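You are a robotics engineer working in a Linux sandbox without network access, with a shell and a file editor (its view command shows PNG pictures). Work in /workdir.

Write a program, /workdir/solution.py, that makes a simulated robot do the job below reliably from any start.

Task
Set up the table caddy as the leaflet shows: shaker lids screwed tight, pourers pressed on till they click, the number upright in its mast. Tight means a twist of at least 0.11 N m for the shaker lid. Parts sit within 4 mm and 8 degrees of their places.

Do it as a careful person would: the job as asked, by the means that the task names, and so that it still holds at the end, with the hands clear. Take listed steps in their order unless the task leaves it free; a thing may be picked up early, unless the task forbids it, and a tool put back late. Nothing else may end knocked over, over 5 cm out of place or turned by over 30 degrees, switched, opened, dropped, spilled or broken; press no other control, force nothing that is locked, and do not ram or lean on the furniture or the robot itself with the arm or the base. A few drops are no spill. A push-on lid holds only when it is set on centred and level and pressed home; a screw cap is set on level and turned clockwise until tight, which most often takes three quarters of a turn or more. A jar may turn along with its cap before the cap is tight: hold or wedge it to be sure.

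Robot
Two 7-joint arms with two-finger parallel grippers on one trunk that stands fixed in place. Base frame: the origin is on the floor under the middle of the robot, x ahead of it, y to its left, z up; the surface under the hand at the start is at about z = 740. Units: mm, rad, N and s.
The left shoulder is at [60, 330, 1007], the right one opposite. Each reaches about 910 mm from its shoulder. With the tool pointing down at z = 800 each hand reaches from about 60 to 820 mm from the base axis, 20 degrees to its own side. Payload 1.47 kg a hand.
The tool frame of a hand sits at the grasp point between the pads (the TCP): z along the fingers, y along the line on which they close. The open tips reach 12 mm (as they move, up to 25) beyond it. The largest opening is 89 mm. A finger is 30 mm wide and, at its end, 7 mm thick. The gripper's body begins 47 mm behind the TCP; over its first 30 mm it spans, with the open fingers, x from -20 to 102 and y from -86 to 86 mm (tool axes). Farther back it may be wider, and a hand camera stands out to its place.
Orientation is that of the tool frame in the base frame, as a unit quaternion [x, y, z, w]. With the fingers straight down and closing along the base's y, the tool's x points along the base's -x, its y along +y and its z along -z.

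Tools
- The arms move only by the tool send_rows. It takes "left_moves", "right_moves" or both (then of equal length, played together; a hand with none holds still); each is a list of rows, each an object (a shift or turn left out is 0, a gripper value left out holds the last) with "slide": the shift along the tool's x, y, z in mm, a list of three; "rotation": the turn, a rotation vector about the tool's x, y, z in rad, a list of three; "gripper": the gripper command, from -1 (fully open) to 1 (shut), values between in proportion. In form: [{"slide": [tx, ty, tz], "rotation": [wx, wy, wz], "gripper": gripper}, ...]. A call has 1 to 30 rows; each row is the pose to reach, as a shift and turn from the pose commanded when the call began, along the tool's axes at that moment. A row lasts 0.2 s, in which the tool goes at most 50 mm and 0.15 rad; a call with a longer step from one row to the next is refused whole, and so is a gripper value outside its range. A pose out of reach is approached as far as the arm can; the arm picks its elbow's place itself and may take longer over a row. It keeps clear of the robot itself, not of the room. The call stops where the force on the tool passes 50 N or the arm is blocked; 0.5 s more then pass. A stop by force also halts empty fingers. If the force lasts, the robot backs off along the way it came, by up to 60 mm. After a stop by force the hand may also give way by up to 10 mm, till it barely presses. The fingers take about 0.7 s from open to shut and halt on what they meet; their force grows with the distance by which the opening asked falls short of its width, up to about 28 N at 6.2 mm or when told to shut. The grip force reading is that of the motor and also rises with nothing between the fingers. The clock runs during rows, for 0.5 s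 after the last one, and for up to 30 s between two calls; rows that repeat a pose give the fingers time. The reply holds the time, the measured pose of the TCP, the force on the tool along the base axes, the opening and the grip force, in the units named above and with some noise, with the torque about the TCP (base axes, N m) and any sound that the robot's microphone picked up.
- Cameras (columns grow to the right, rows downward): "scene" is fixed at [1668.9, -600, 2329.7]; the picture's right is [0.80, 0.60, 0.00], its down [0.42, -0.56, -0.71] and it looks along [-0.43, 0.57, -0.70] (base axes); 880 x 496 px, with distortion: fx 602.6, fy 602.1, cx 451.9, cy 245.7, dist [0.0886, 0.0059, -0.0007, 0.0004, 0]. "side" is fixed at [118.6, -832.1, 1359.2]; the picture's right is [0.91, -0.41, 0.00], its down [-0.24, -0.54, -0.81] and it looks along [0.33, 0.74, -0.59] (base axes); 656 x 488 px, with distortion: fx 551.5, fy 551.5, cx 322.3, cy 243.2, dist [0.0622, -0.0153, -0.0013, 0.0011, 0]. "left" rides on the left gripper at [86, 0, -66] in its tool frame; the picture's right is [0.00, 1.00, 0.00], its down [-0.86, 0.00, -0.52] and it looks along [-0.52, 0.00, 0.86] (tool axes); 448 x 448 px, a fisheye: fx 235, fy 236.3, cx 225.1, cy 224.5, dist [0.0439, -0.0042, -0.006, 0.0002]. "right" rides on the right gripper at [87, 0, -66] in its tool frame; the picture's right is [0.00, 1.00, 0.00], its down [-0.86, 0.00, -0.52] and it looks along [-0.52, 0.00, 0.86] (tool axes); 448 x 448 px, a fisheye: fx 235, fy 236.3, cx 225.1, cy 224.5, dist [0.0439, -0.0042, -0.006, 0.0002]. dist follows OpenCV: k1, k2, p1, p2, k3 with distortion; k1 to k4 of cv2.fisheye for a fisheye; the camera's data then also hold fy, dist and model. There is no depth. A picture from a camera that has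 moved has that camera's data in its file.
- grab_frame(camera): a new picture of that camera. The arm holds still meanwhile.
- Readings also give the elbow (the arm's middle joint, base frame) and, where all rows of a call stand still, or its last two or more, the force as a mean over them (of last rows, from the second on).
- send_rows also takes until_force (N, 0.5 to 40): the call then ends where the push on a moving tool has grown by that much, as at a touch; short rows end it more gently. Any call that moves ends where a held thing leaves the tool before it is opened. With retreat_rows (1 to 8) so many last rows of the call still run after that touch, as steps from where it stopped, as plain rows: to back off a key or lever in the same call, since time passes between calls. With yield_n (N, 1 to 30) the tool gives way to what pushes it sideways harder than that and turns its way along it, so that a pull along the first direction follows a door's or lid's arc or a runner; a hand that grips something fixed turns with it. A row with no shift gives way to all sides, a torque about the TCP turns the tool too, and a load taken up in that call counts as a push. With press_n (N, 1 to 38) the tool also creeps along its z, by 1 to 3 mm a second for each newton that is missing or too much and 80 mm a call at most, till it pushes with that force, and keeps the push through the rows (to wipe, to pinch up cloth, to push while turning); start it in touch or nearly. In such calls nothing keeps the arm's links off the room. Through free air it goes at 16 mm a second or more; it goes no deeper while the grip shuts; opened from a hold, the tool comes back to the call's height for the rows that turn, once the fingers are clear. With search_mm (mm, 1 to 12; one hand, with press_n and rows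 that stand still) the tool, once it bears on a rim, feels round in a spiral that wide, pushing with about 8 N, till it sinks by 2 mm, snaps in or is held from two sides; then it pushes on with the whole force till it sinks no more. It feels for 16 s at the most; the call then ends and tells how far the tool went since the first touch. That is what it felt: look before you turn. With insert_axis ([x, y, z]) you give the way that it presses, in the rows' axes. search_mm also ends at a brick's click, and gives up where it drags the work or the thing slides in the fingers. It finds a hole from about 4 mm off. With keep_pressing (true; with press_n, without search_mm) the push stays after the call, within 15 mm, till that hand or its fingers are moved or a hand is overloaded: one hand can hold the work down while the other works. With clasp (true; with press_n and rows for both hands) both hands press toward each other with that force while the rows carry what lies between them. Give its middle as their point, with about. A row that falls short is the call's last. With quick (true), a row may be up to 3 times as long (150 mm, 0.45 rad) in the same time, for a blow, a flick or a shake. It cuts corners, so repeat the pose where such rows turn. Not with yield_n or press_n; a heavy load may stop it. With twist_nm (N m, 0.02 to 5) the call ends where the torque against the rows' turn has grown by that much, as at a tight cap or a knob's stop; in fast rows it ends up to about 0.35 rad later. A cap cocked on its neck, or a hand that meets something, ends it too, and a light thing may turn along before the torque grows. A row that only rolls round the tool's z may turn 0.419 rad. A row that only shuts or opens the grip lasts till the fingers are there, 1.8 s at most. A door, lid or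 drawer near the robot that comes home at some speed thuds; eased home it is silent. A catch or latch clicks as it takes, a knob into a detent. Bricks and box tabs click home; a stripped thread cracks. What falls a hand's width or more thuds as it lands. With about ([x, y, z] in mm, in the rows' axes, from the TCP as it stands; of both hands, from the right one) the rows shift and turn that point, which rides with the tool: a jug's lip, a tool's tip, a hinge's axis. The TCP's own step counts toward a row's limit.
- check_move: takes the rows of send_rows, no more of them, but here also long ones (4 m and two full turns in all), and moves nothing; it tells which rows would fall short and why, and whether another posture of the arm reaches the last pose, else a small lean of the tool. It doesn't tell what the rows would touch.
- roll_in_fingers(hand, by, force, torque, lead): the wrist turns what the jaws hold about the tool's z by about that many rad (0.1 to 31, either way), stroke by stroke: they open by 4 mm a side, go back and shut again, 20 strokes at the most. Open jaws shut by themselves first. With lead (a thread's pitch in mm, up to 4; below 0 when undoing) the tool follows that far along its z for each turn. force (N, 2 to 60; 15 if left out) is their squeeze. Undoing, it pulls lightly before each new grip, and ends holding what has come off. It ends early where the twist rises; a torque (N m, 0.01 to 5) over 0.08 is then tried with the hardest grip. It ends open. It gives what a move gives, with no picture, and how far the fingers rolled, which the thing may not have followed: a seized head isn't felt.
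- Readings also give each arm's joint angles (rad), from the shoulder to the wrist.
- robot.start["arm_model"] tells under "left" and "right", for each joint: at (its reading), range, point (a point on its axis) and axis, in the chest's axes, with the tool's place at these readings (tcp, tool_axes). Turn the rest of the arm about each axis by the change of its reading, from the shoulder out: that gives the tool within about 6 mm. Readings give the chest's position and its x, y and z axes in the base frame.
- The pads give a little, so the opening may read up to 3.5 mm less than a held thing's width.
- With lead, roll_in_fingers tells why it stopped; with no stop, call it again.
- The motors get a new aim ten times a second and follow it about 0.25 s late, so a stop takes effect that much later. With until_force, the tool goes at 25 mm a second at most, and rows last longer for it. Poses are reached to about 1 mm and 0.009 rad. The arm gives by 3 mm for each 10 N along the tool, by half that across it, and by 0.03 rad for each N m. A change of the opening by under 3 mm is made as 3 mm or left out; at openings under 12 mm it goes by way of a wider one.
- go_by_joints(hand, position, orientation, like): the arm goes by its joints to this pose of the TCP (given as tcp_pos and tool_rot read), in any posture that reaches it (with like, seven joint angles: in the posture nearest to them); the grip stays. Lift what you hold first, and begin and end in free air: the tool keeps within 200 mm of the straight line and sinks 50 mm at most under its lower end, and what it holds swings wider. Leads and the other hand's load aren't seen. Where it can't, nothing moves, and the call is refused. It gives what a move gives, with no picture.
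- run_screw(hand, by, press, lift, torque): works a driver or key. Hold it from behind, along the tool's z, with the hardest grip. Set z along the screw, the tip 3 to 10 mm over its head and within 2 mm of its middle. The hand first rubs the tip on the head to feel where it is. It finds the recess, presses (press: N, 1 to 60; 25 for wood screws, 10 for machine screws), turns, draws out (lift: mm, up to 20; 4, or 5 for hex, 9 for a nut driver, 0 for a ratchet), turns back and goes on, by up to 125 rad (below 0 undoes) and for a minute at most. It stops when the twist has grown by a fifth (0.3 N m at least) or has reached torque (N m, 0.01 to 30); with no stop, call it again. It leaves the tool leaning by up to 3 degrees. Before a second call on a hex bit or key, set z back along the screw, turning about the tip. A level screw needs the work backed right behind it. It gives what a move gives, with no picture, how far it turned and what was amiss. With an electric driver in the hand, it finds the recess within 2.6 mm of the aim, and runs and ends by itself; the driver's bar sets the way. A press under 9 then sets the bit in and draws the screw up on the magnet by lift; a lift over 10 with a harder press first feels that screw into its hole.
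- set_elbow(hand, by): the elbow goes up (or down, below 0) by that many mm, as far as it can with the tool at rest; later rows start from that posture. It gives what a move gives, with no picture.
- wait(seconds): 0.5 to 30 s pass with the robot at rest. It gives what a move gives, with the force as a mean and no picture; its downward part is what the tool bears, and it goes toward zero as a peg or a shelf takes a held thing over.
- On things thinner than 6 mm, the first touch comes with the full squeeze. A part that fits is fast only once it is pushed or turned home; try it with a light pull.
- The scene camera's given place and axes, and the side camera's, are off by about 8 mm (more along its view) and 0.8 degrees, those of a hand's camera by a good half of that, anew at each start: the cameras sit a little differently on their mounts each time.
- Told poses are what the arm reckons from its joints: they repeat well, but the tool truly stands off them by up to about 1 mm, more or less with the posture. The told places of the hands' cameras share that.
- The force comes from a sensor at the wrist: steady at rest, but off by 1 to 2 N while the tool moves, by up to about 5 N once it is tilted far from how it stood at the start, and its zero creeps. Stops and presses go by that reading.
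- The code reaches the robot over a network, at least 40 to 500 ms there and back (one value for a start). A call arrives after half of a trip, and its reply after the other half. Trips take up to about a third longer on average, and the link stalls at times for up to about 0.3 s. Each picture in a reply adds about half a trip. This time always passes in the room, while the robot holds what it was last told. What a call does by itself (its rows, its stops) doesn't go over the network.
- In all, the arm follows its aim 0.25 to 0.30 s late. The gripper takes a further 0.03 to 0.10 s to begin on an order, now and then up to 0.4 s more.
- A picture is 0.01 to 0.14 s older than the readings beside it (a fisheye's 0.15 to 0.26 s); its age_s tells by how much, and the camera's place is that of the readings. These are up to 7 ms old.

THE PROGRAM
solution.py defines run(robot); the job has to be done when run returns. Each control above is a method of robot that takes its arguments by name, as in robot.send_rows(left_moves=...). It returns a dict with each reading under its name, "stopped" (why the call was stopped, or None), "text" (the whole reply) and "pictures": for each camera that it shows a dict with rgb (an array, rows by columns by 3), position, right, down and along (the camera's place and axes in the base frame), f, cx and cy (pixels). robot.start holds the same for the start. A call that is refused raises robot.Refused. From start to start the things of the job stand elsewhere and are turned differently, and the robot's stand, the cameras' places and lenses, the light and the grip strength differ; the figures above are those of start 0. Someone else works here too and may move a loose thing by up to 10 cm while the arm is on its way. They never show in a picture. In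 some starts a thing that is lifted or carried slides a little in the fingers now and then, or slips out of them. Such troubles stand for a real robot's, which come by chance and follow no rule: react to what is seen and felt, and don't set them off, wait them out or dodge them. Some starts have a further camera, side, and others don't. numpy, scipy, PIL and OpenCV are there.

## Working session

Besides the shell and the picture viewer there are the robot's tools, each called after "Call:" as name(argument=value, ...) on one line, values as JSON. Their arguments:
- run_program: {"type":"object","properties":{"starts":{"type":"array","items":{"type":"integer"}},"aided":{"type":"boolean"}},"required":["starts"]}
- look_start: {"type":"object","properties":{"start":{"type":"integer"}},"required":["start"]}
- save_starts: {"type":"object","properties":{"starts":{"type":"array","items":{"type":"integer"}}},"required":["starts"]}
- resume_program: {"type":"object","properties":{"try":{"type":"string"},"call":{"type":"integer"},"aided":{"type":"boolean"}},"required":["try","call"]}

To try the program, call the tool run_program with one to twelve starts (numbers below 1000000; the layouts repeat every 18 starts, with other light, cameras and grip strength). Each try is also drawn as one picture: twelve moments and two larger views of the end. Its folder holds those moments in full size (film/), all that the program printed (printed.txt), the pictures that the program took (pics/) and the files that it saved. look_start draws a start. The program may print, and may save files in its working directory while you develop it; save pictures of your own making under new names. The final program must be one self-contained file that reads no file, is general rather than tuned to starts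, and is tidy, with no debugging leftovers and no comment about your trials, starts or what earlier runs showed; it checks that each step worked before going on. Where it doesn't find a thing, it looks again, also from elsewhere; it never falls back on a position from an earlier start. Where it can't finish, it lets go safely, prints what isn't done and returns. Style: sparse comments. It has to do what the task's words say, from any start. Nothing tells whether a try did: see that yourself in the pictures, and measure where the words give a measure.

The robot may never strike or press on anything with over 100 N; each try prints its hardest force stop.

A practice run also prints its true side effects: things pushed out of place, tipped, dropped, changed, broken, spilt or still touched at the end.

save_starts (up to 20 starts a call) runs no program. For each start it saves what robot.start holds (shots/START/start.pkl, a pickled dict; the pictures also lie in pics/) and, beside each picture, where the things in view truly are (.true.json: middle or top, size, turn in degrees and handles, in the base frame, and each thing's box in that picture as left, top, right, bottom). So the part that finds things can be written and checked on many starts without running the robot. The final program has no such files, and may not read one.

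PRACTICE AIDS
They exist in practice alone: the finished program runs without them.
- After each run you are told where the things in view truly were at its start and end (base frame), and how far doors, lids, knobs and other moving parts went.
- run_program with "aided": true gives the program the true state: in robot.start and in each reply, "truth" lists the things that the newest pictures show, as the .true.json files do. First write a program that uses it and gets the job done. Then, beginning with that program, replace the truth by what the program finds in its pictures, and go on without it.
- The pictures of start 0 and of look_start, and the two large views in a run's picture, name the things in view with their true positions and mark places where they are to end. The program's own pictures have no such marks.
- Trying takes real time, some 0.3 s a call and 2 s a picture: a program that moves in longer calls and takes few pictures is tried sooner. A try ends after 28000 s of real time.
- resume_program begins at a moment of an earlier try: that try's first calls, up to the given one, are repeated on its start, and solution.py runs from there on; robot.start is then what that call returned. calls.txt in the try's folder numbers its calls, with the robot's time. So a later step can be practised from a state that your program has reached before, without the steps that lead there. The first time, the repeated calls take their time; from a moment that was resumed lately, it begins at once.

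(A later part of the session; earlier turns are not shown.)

View /workdir/v/l0.png

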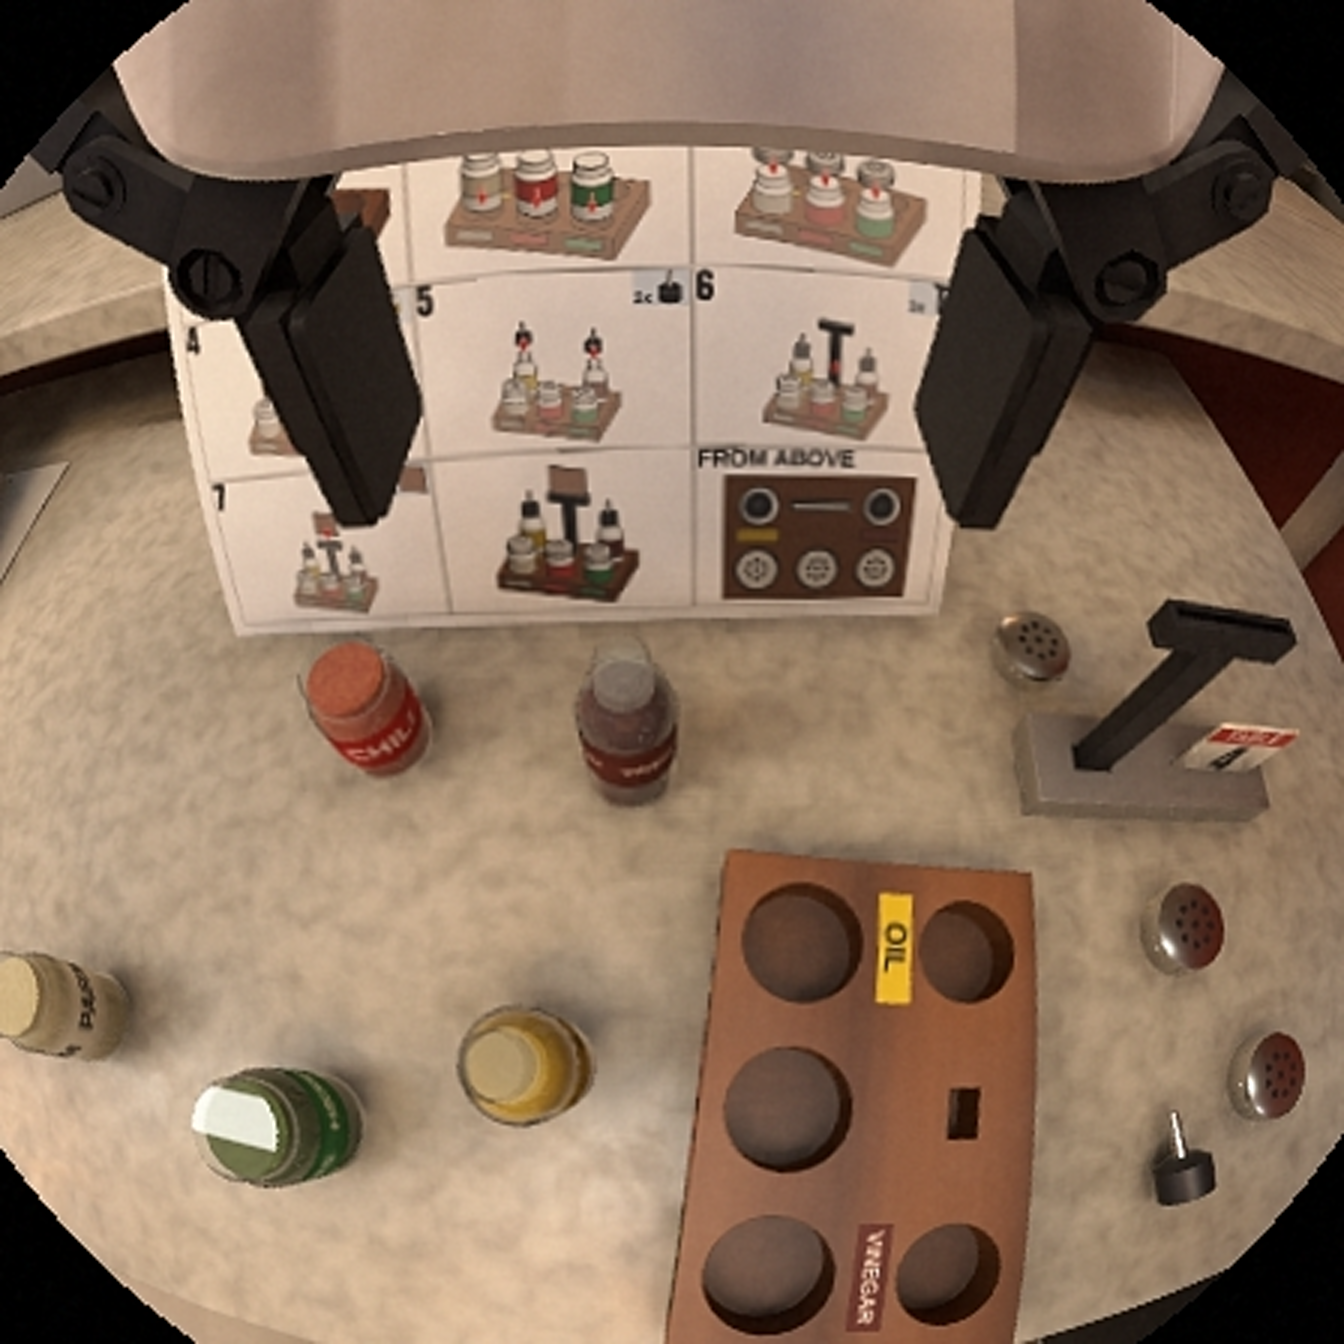

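View /workdir/v/hands0.png

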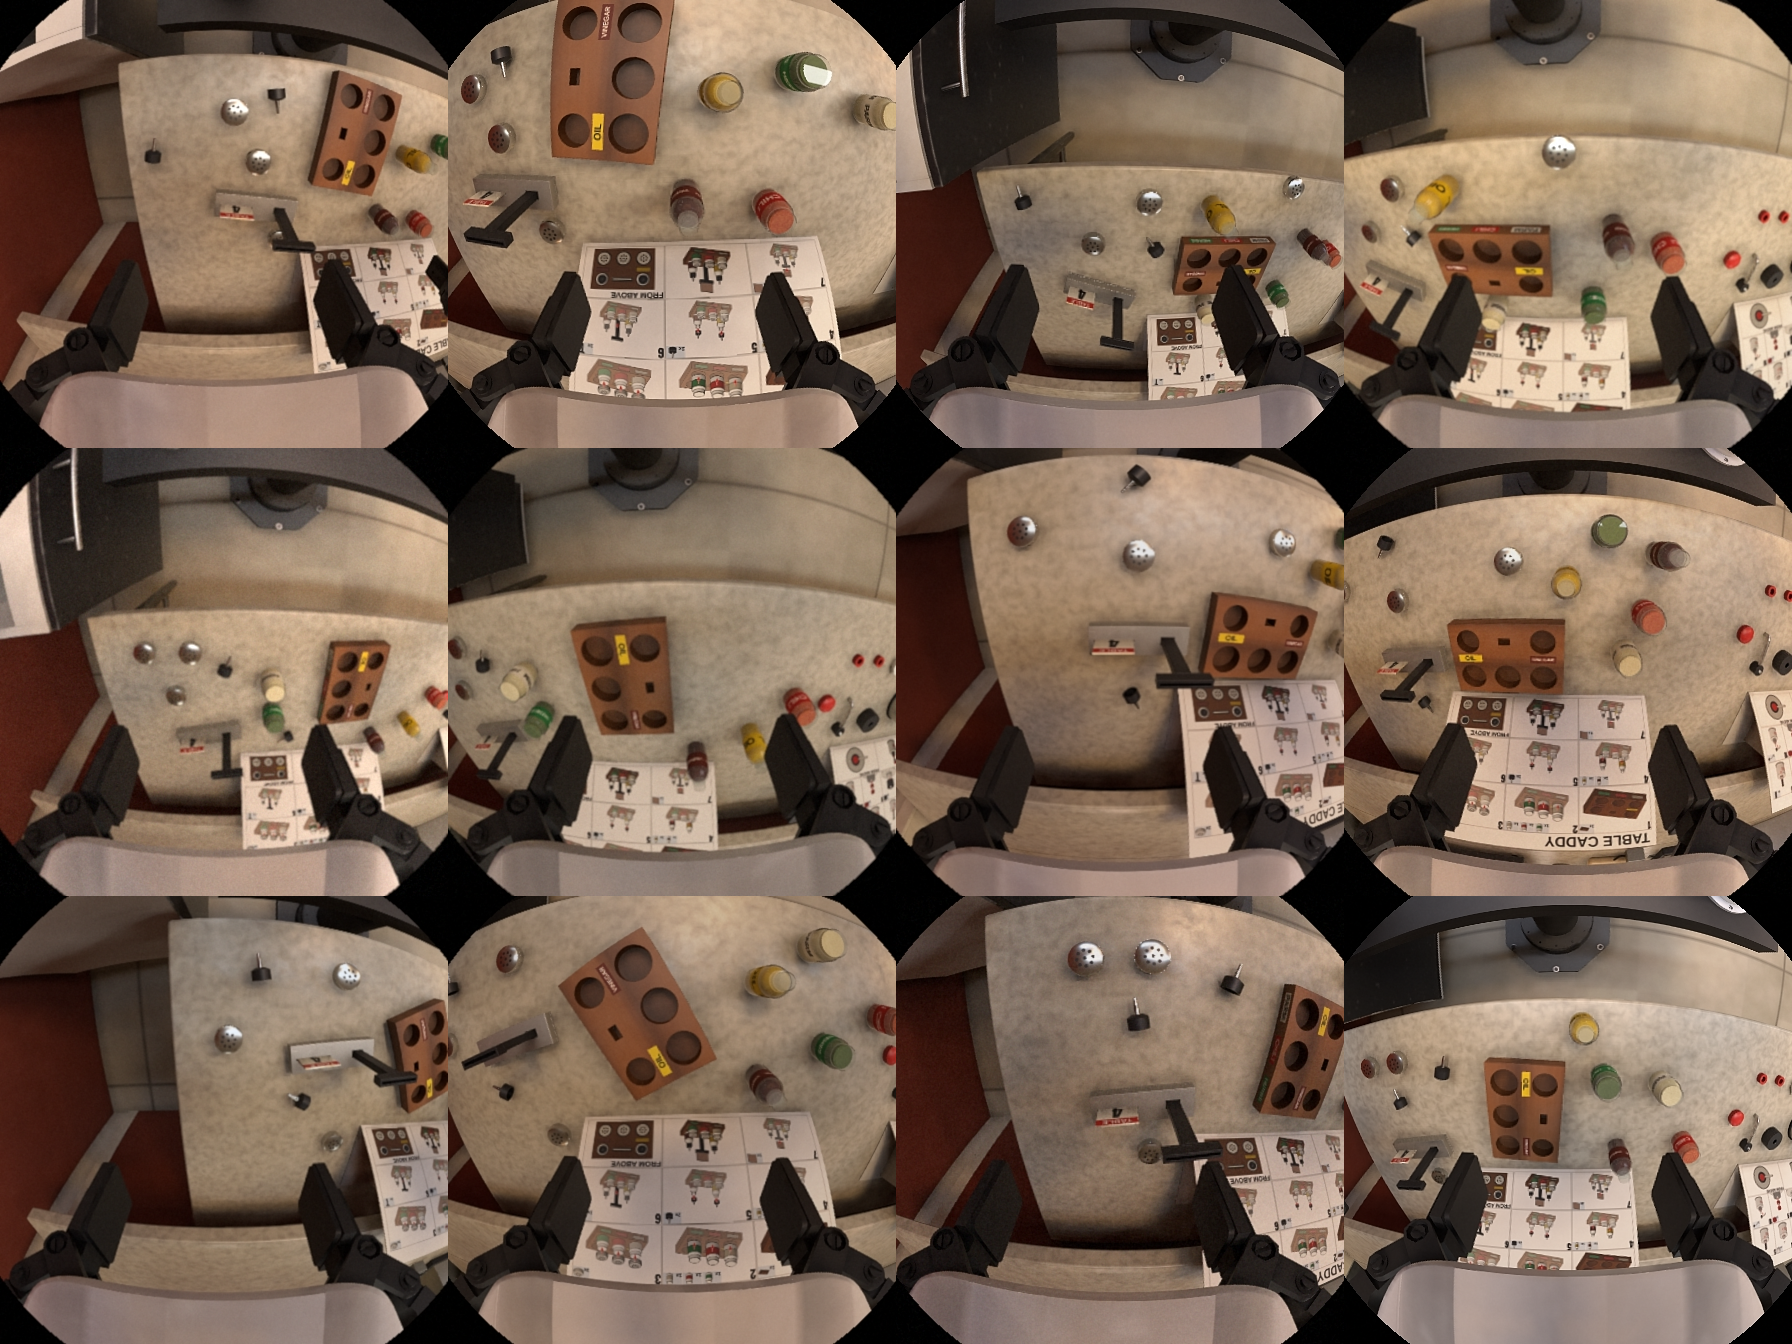

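View /workdir/v/hands1.png

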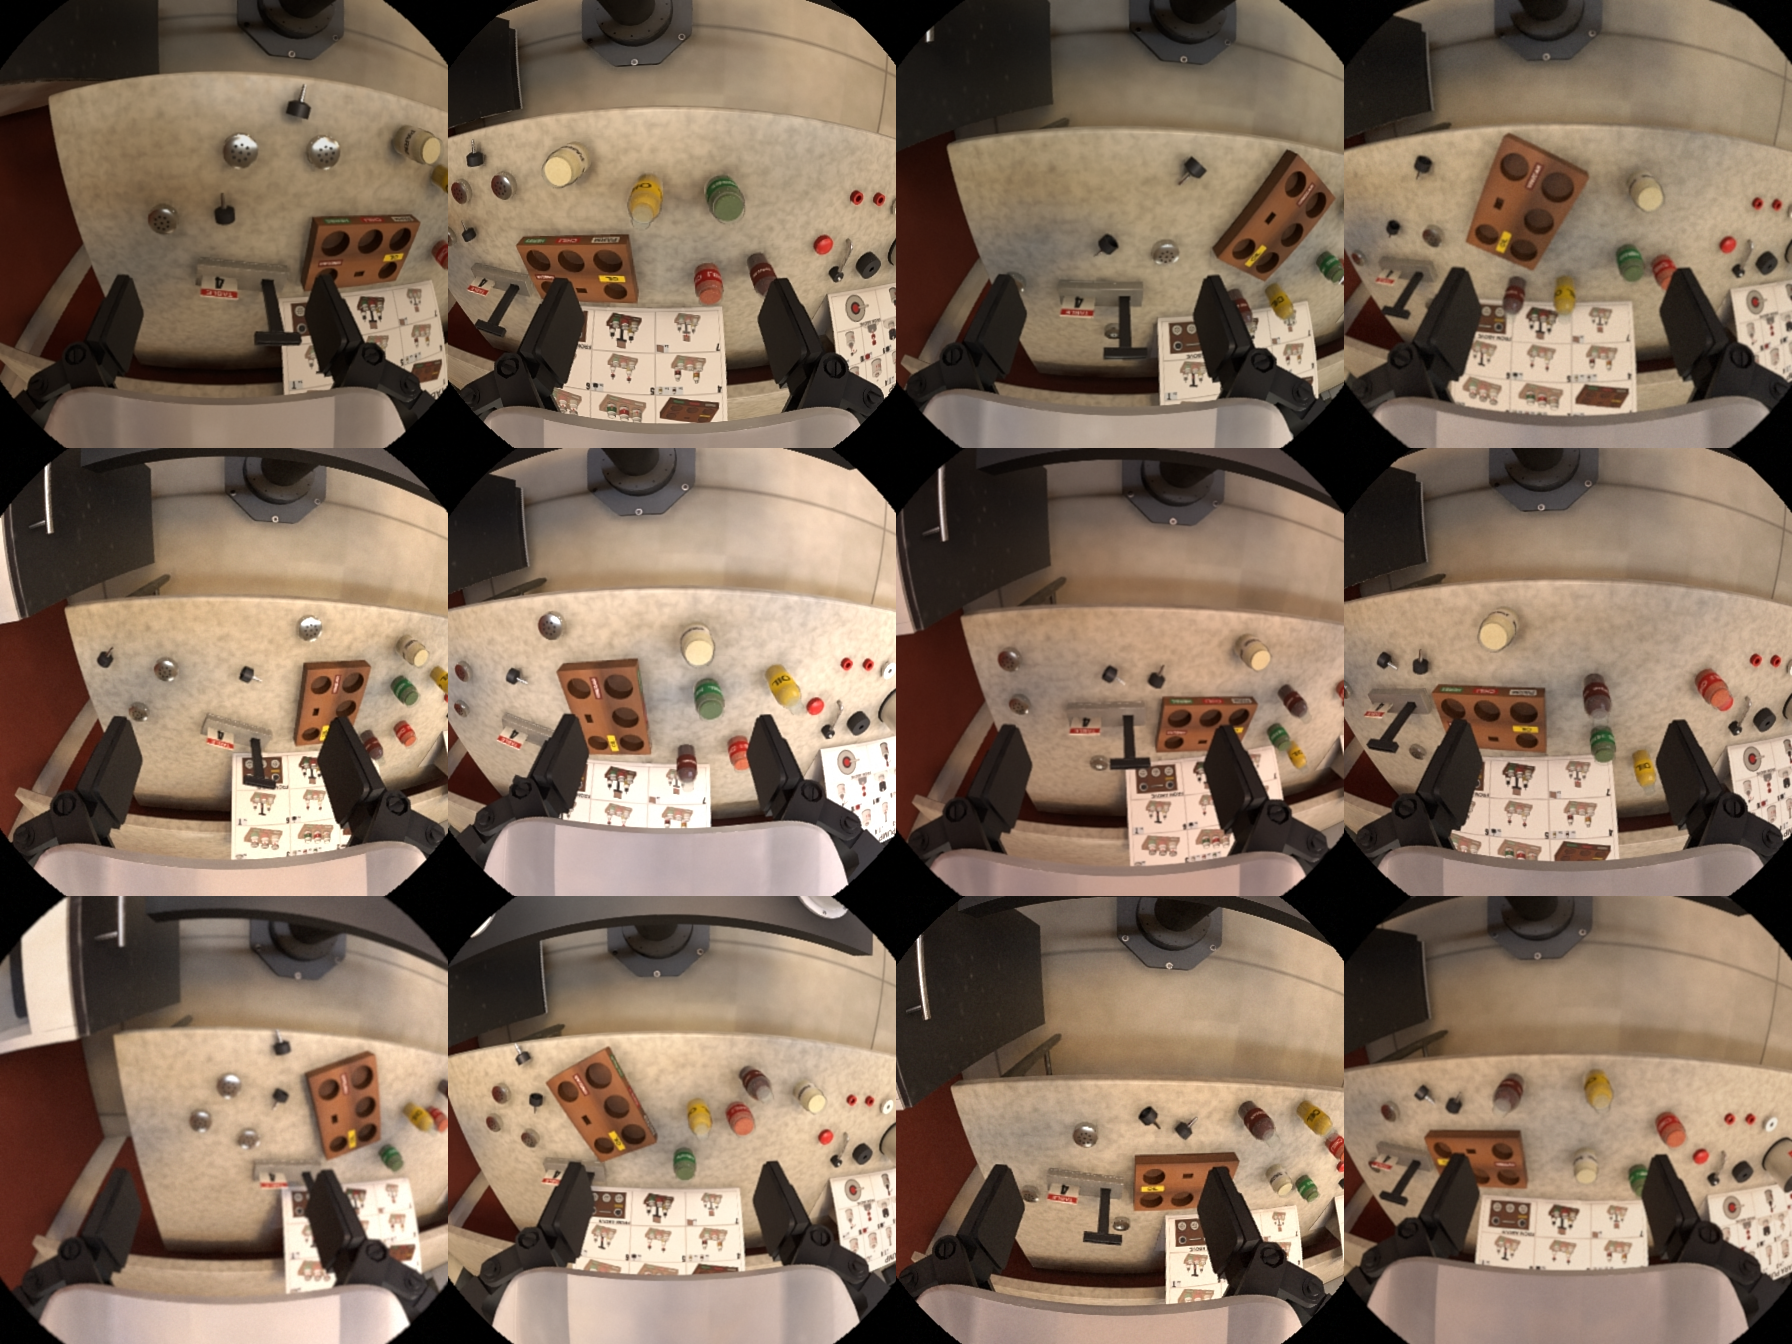

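View /workdir/v/hands2.png

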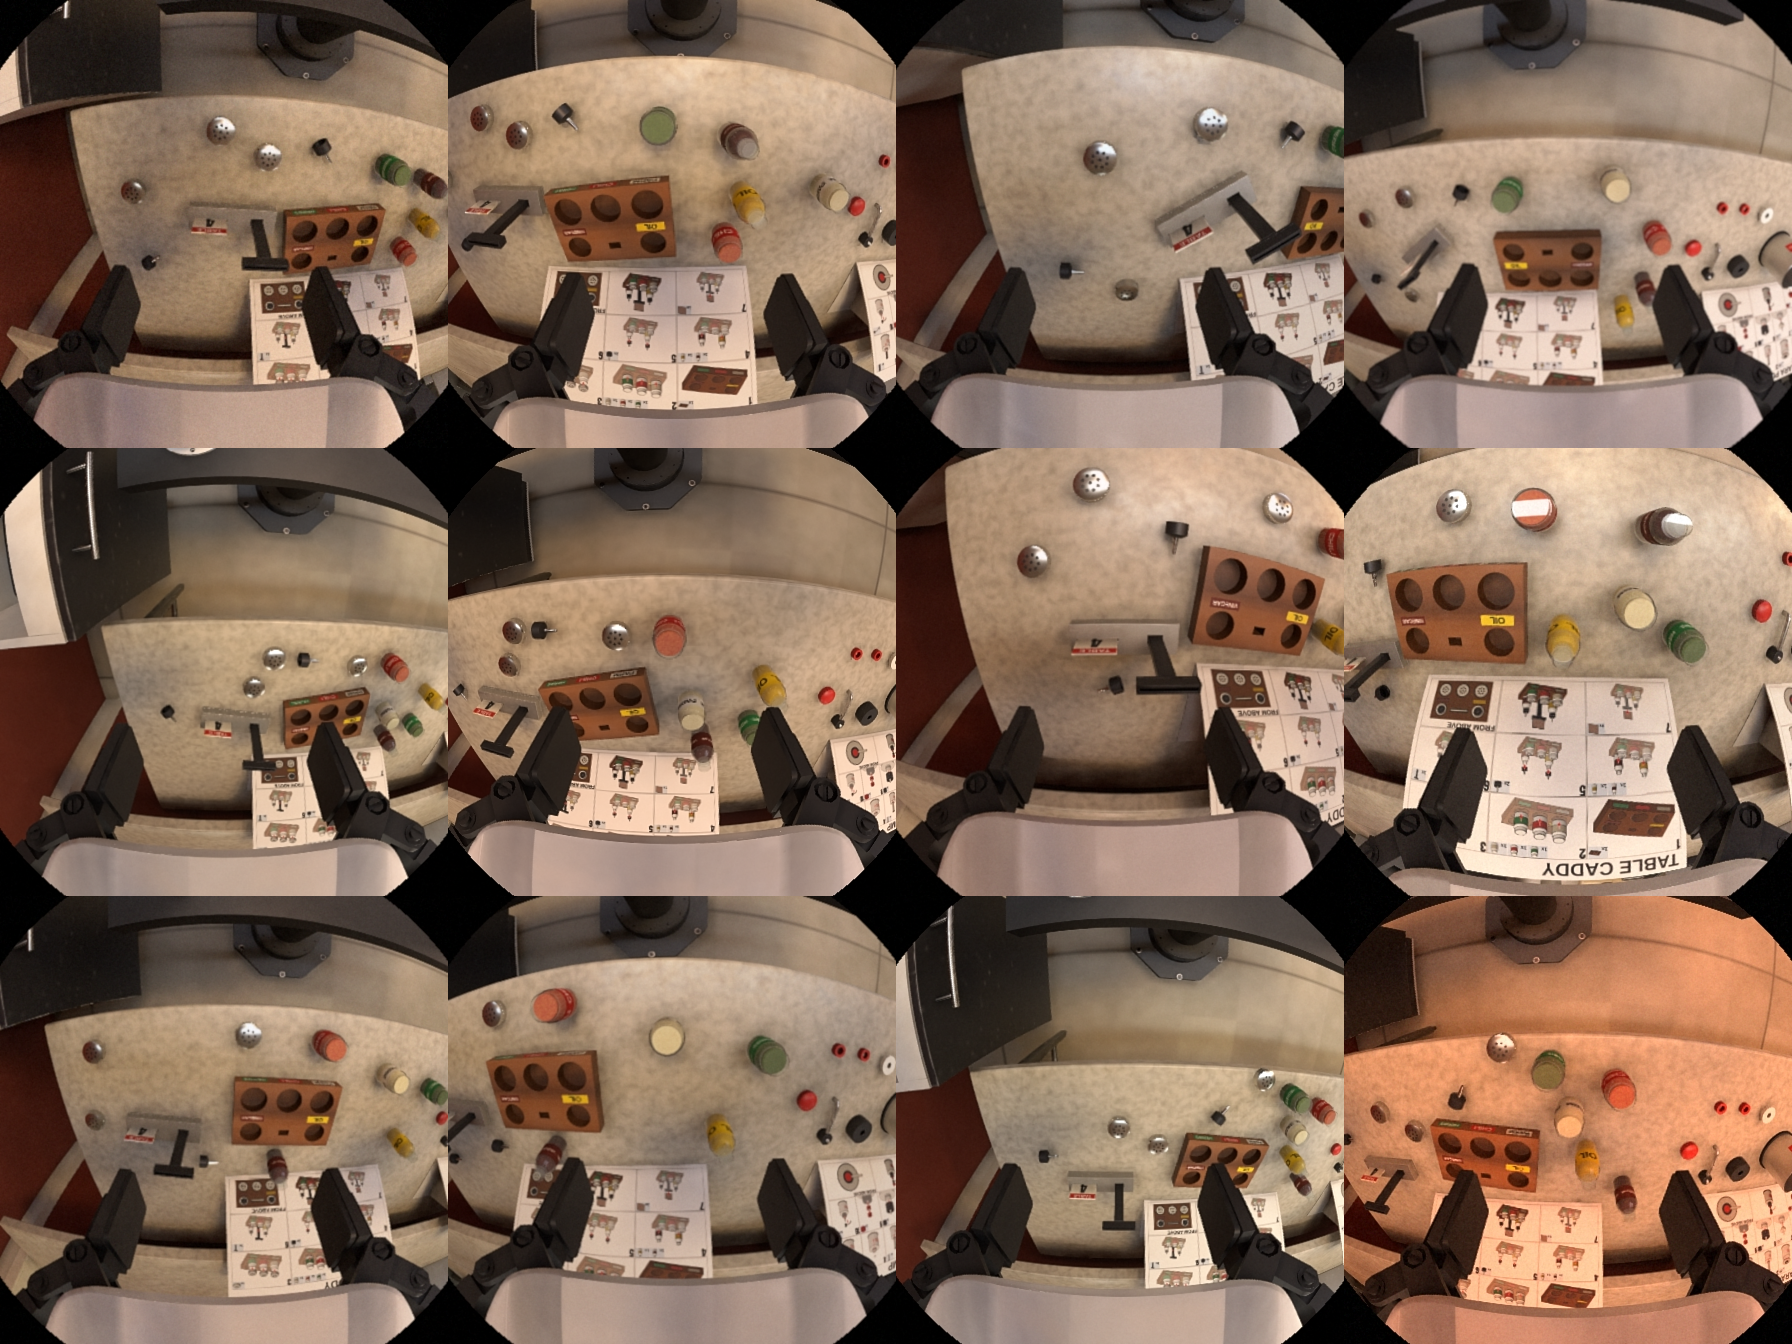

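Call:
look_start(start=2)

```text
clock: 0.0
left_tcp_pos: [447.3, 119.5, 1012.0]
left_tool_rot: [0.0, 1.0, 0.0, 0.0]
left_ft_force: [0.0, 0.0, 0.0]
left_wrist_torque: [0.0, 0.0, 0.0]
left_grip_width: 88.7
left_grip_force: 0.0
left_joint angles: [0.469, -0.122, 0.026, 2.046, 0.003, 1.218, -2.646]
left_elbow: [73.9, 321.1, 1303.9]
right_tcp_pos: [388.4, -253.8, 1101.2]
right_tool_rot: [0.001, 1.0, -0.001, 0.002]
right_ft_force: [0.0, 0.0, 0.0]
right_wrist_torque: [0.0, 0.0, 0.0]
right_grip_width: 88.7
right_grip_force: 0.0
right_joint angles: [1.319, -0.719, -0.712, 2.077, -0.45, 1.641, -2.429]
right_elbow: [53.1, -496.9, 1253.9]
chest position: [0.1, 0.0, 1007.0]
chest axes: [[1.0, -0.0002, 0.0], [0.0002, 1.0, 0.0], [0.0, 0.0, 1.0]]
pictures: runs/002_start2/pics/000_scene.png, runs/002_start2/pics/000_right.png, runs/002_start2/pics/000_left.png, runs/002_start2/pics/000_side.png
```

View /workdir/runs/002_start2/pics/000_scene.png

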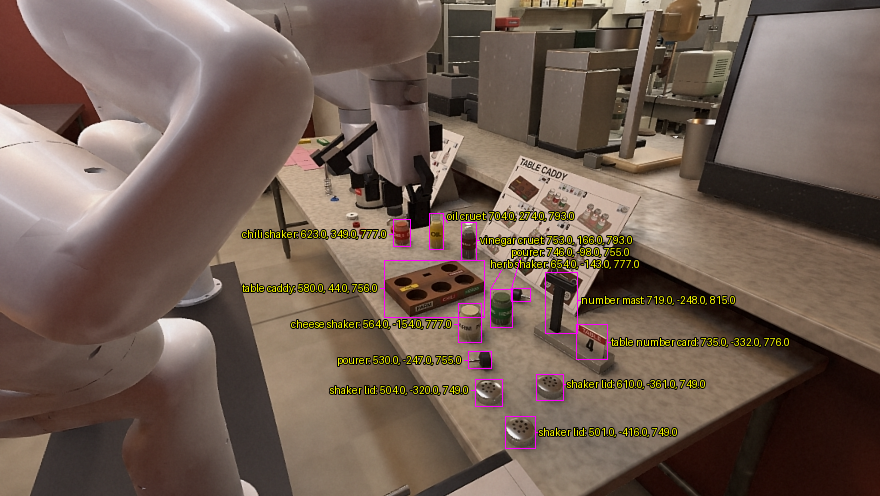

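View /workdir/runs/002_start2/pics/000_side.png

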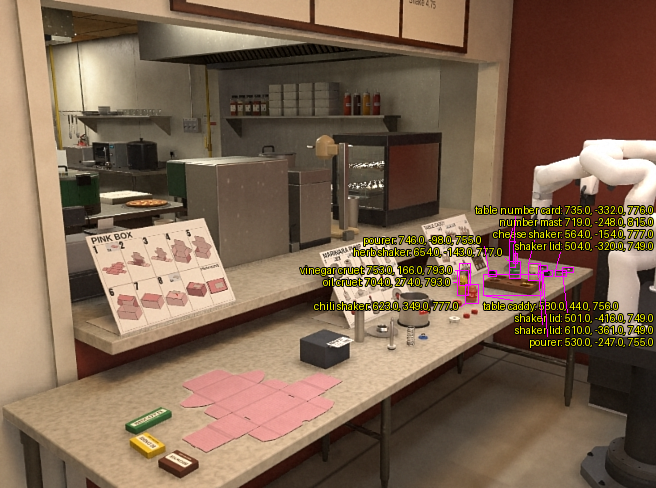

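```bash
cd /workdir; cat > solution.py <<'E'
import numpy as np, pickle
from scipy.spatial.transform import Rotation as Rot

def pose(r,h): return np.array(r[h+'_tcp_pos'],float), Rot.from_quat(r[h+'_tool_rot']).as_matrix()
DOWN=np.diag([-1.,1,-1])
def Rz(a): return Rot.from_euler('z',a,degrees=True).as_matrix()
def Ry(a): return Rot.from_euler('y',a,degrees=True).as_matrix()
def run(robot):
    st={'r':robot.start}
    def go(h,p,R,g=None):
        p0,R0=pose(st['r'],h)
        d=R0.T@(np.array(p,float)-p0); w=Rot.from_matrix(R0.T@R).as_rotvec()
        n=int(max(1,np.ceil(np.linalg.norm(d)/40),np.ceil(np.linalg.norm(w)/.12)))
        rows=[dict(slide=list(d*(i+1)/n),rotation=list(w*(i+1)/n)) for i in range(n)]
        if g is not None:
            for r in rows: r['gripper']=g
        c=robot.check_move(**{h+'_moves':rows}); print('CHECK',c)
        st['r']=robot.send_rows(**{h+'_moves':rows})
        print(p,{k:v for k,v in st['r'].items() if k not in('pictures','text')}, list(st['r'].get('pictures',{})))
    def snap(h):
        r=robot.grab_frame(camera=h); print(r.keys(), r['text'])
    go('left',[500,30,1010],Ry(-15)@DOWN); snap('left')
    go('left',[650,130,1030],Ry(-10)@DOWN); snap('left')
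    go('left',[650,-70,1030],Ry(-10)@DOWN); snap('left')
    go('left',[560,130,900],Ry(-20)@DOWN); snap('left')
    go('left',[560,-70,900],Ry(-20)@DOWN); snap('left')
    go('left',[450,200,1000],DOWN)
    go('left',[350,129,860],DOWN); snap('left')
    go('left',[370,25,880],DOWN); snap('left')
    go('left',[450,200,1000],DOWN)
    go('right',[310,-265,800],DOWN); snap('right')
    go('right',[410,-291,800],DOWN); snap('right')
    go('right',[410,-291,920],DOWN)
    go('right',[503,-245,920],DOWN); snap('right')
    go('right',[494,-345,850],DOWN); snap('right')
    go('right',[494,-345,950],DOWN)
    go('right',[400,-108,900],DOWN); snap('right')
    print(st['r']['text'])
E
```

```text
(no output)
```

Call:
run_program(starts=[0], aided=true)

```text
start 0: the program ran to its end; ended at 48 s after 44 calls; force stops 1, the hardest at 73 N; side effects: none; picture: runs/003_start0/film.png
truly, at the start (base frame, mm): table caddy middle [349.0, -108.0, 756.0], turned 173.0 degrees; cheese shaker middle [357.0, 268.0, 777.0], turned 34.0 degrees; chili shaker middle [524.0, 119.0, 777.0], turned 66.0 degrees; herb shaker middle [332.0, 129.0, 777.0], turned -65.0 degrees; oil cruet middle [370.0, 25.0, 793.0], turned 67.0 degrees; vinegar cruet middle [510.0, -9.0, 793.0], turned -47.0 degrees; number mast middle [503.0, -245.0, 815.0], turned -96.0 degrees; table number card middle [494.0, -330.0, 776.0], turned -96.0 degrees; shaker lid middle [322.0, -335.0, 749.0], turned -35.0 degrees; shaker lid middle [577.0, -235.0, 749.0], turned 84.0 degrees; shaker lid middle [410.0, -291.0, 749.0], turned -101.0 degrees; pourer middle [300.0, -265.0, 755.0], turned 7.0 degrees; pourer middle [383.0, -478.0, 755.0], turned 168.0 degrees; caddy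 leaflet middle [692.0, 30.0, 873.0], turned -88.0 degrees; number holder middle [499.0, -290.0, 751.0], turned -96.0 degrees
truly, at the end (base frame, mm): table caddy middle [349.0, -108.0, 756.0], turned 173.0 degrees; cheese shaker middle [357.0, 268.0, 777.0], turned 34.0 degrees; chili shaker middle [524.0, 119.0, 777.0], turned 66.0 degrees; herb shaker middle [332.0, 129.0, 777.0], turned -65.0 degrees; oil cruet middle [370.0, 25.0, 793.0], turned 67.0 degrees; vinegar cruet middle [510.0, -9.0, 793.0], turned -47.0 degrees; number mast middle [513.0, -251.0, 816.0], turned -97.0 degrees; table number card middle [494.0, -330.0, 776.0], turned -96.0 degrees; shaker lid middle [322.0, -335.0, 749.0], turned -35.0 degrees; shaker lid middle [577.0, -235.0, 749.0], turned 84.0 degrees; shaker lid middle [410.0, -291.0, 749.0], turned -101.0 degrees; pourer middle [300.0, -265.0, 755.0], turned 7.0 degrees; pourer middle [383.0, -478.0, 755.0], turned 168.0 degrees; number holder middle [499.0, -290.0, 751.0], turned -96.0 degrees; caddy leaflet middle [692.0, 30.0, 873.0], turned -88.0 degrees; pump knob middle [440.0, 435.0, 751.0], turned -90.0 degrees
yaw': 67.0, 'tilt': 0, 'foot_top_z': [740.0, 847.0]}, {'name': 'vinegar cruet', 'centre': [510.0, -9.0, 793.0], 'size': [42.0, 42.0, 107.0], 'yaw': -47.0, 'tilt': 0, 'foot_top_z': [740.0, 847.0]}, {'name': 'number mast', 'centre': [513.0, -251.0, 816.0], 'size': [68.0, 12.0, 141.0], 'yaw': -97.0, 'tilt': 10, 'foot_top_z': [743.0, 889.0]}, {'name': 'table number card', 'centre': [494.0, -330.0, 776.0], 'size': [60.0, 3.0, 62.0], 'yaw': -96.0, 'tilt': 0, 'foot_top_z': [745.0, 807.0]}, {'name': 'shaker lid', 'centre': [322.0, -335.0, 749.0], 'size': [47.0, 47.0, 18.0], 'yaw': -35.0, 'tilt': 0, 'foot_top_z': [740.0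, 758.0]}, {'name': 'shaker lid', 'centre': [577.0, -235.0, 749.0], 'size': [47.0, 47.0, 18.0], 'yaw': 84.0, 'tilt': 0, 'foot_top_z': [740.0, 758.0]}, {'name': 'shaker lid', 'centre': [410.0, -291.0, 749.0], 'size': [47.0, 47.0, 18.0], 'yaw': -101.0, 'tilt': 0, 'foot_top_z': [740.0, 758.0]}, {'name': 'pourer', 'centre': [300.0, -265.0, 755.0], 'size': [30.0, 30.0, 42.0], 'yaw': 7.0, 'tilt': 90, 'foot_top_z': [740.0, 770.0]}, {'name': 'pourer', 'centre': [383.0, -478.0, 755.0], 'size': [30.0, 30.0, 42.0], 'yaw': 168.0, 'tilt': 90, 'foot_top_z': [740.0, 770.0]}, {'name': 'number holder', 'centre': [499.0, -290.0, 751.0], 'size': [160.0, 50.0, 22.0], 'yaw': -96.0, 'tilt': 0, 'foot_top_z': [740.0, 762.0]}, {'name': 'caddy leaflet', 'centre': [692.0, 30.0, 873.0], 'size': [420.0, 193.0, 265.0], 'yaw': -88.0, 'tilt': 0, 'foot_top_z': [740.0, 1005.0]}, {'name': 'pump knob', 'centre': [440.0, 435.0, 751.0], 'size': [38.0, 38.0, 22.0], 'yaw': -90.0, 'tilt': 0, 'foot_top_z': [740.0, 761.0]}]} []
dict_keys(['stopped', 'text', 'taken', 'truth', 'pictures']) taken
clock: 47.1
left_tcp_pos: [448.9, 198.5, 999.9]
left_tool_rot: [0.0, 1.0, 0.004, 0.001]
left_ft_force: [-0.3, 0.1, 0.1]
left_wrist_torque: [0.0, -0.04, 0.0]
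left_grip_width: 88.8
left_grip_force: 0.0
left_joint angles: [0.429, -0.218, -0.091, 2.176, -0.028, 1.183, -2.791]
left_elbow: [51.1, 339.1, 1304.1]
right_tcp_pos: [400.3, -108.0, 900.9]
right_tool_rot: [0.001, 1.0, 0.0, -0.003]
right_ft_force: [0.0, -0.1, 0.1]
right_wrist_torque: [0.0, 0.01, -0.01]
right_grip_width: 88.8
right_grip_force: 0.1
right_joint angles: [-0.969, -0.857, 1.342, 2.304, 0.887, 1.26, 3.04]
right_elbow: [-19.0, -124.9, 1207.8]
right joints allow a turn about the tool's z of: [0.175, -6.283]
chest position: [-0.0, -0.1, 1007.0]
chest axes: [[1.0, 0.0, 0.0], [0.0, 1.0, 0.0], [0.0, 0.0, 1.0]]
stops so far: 1, the hardest at 73 N
```

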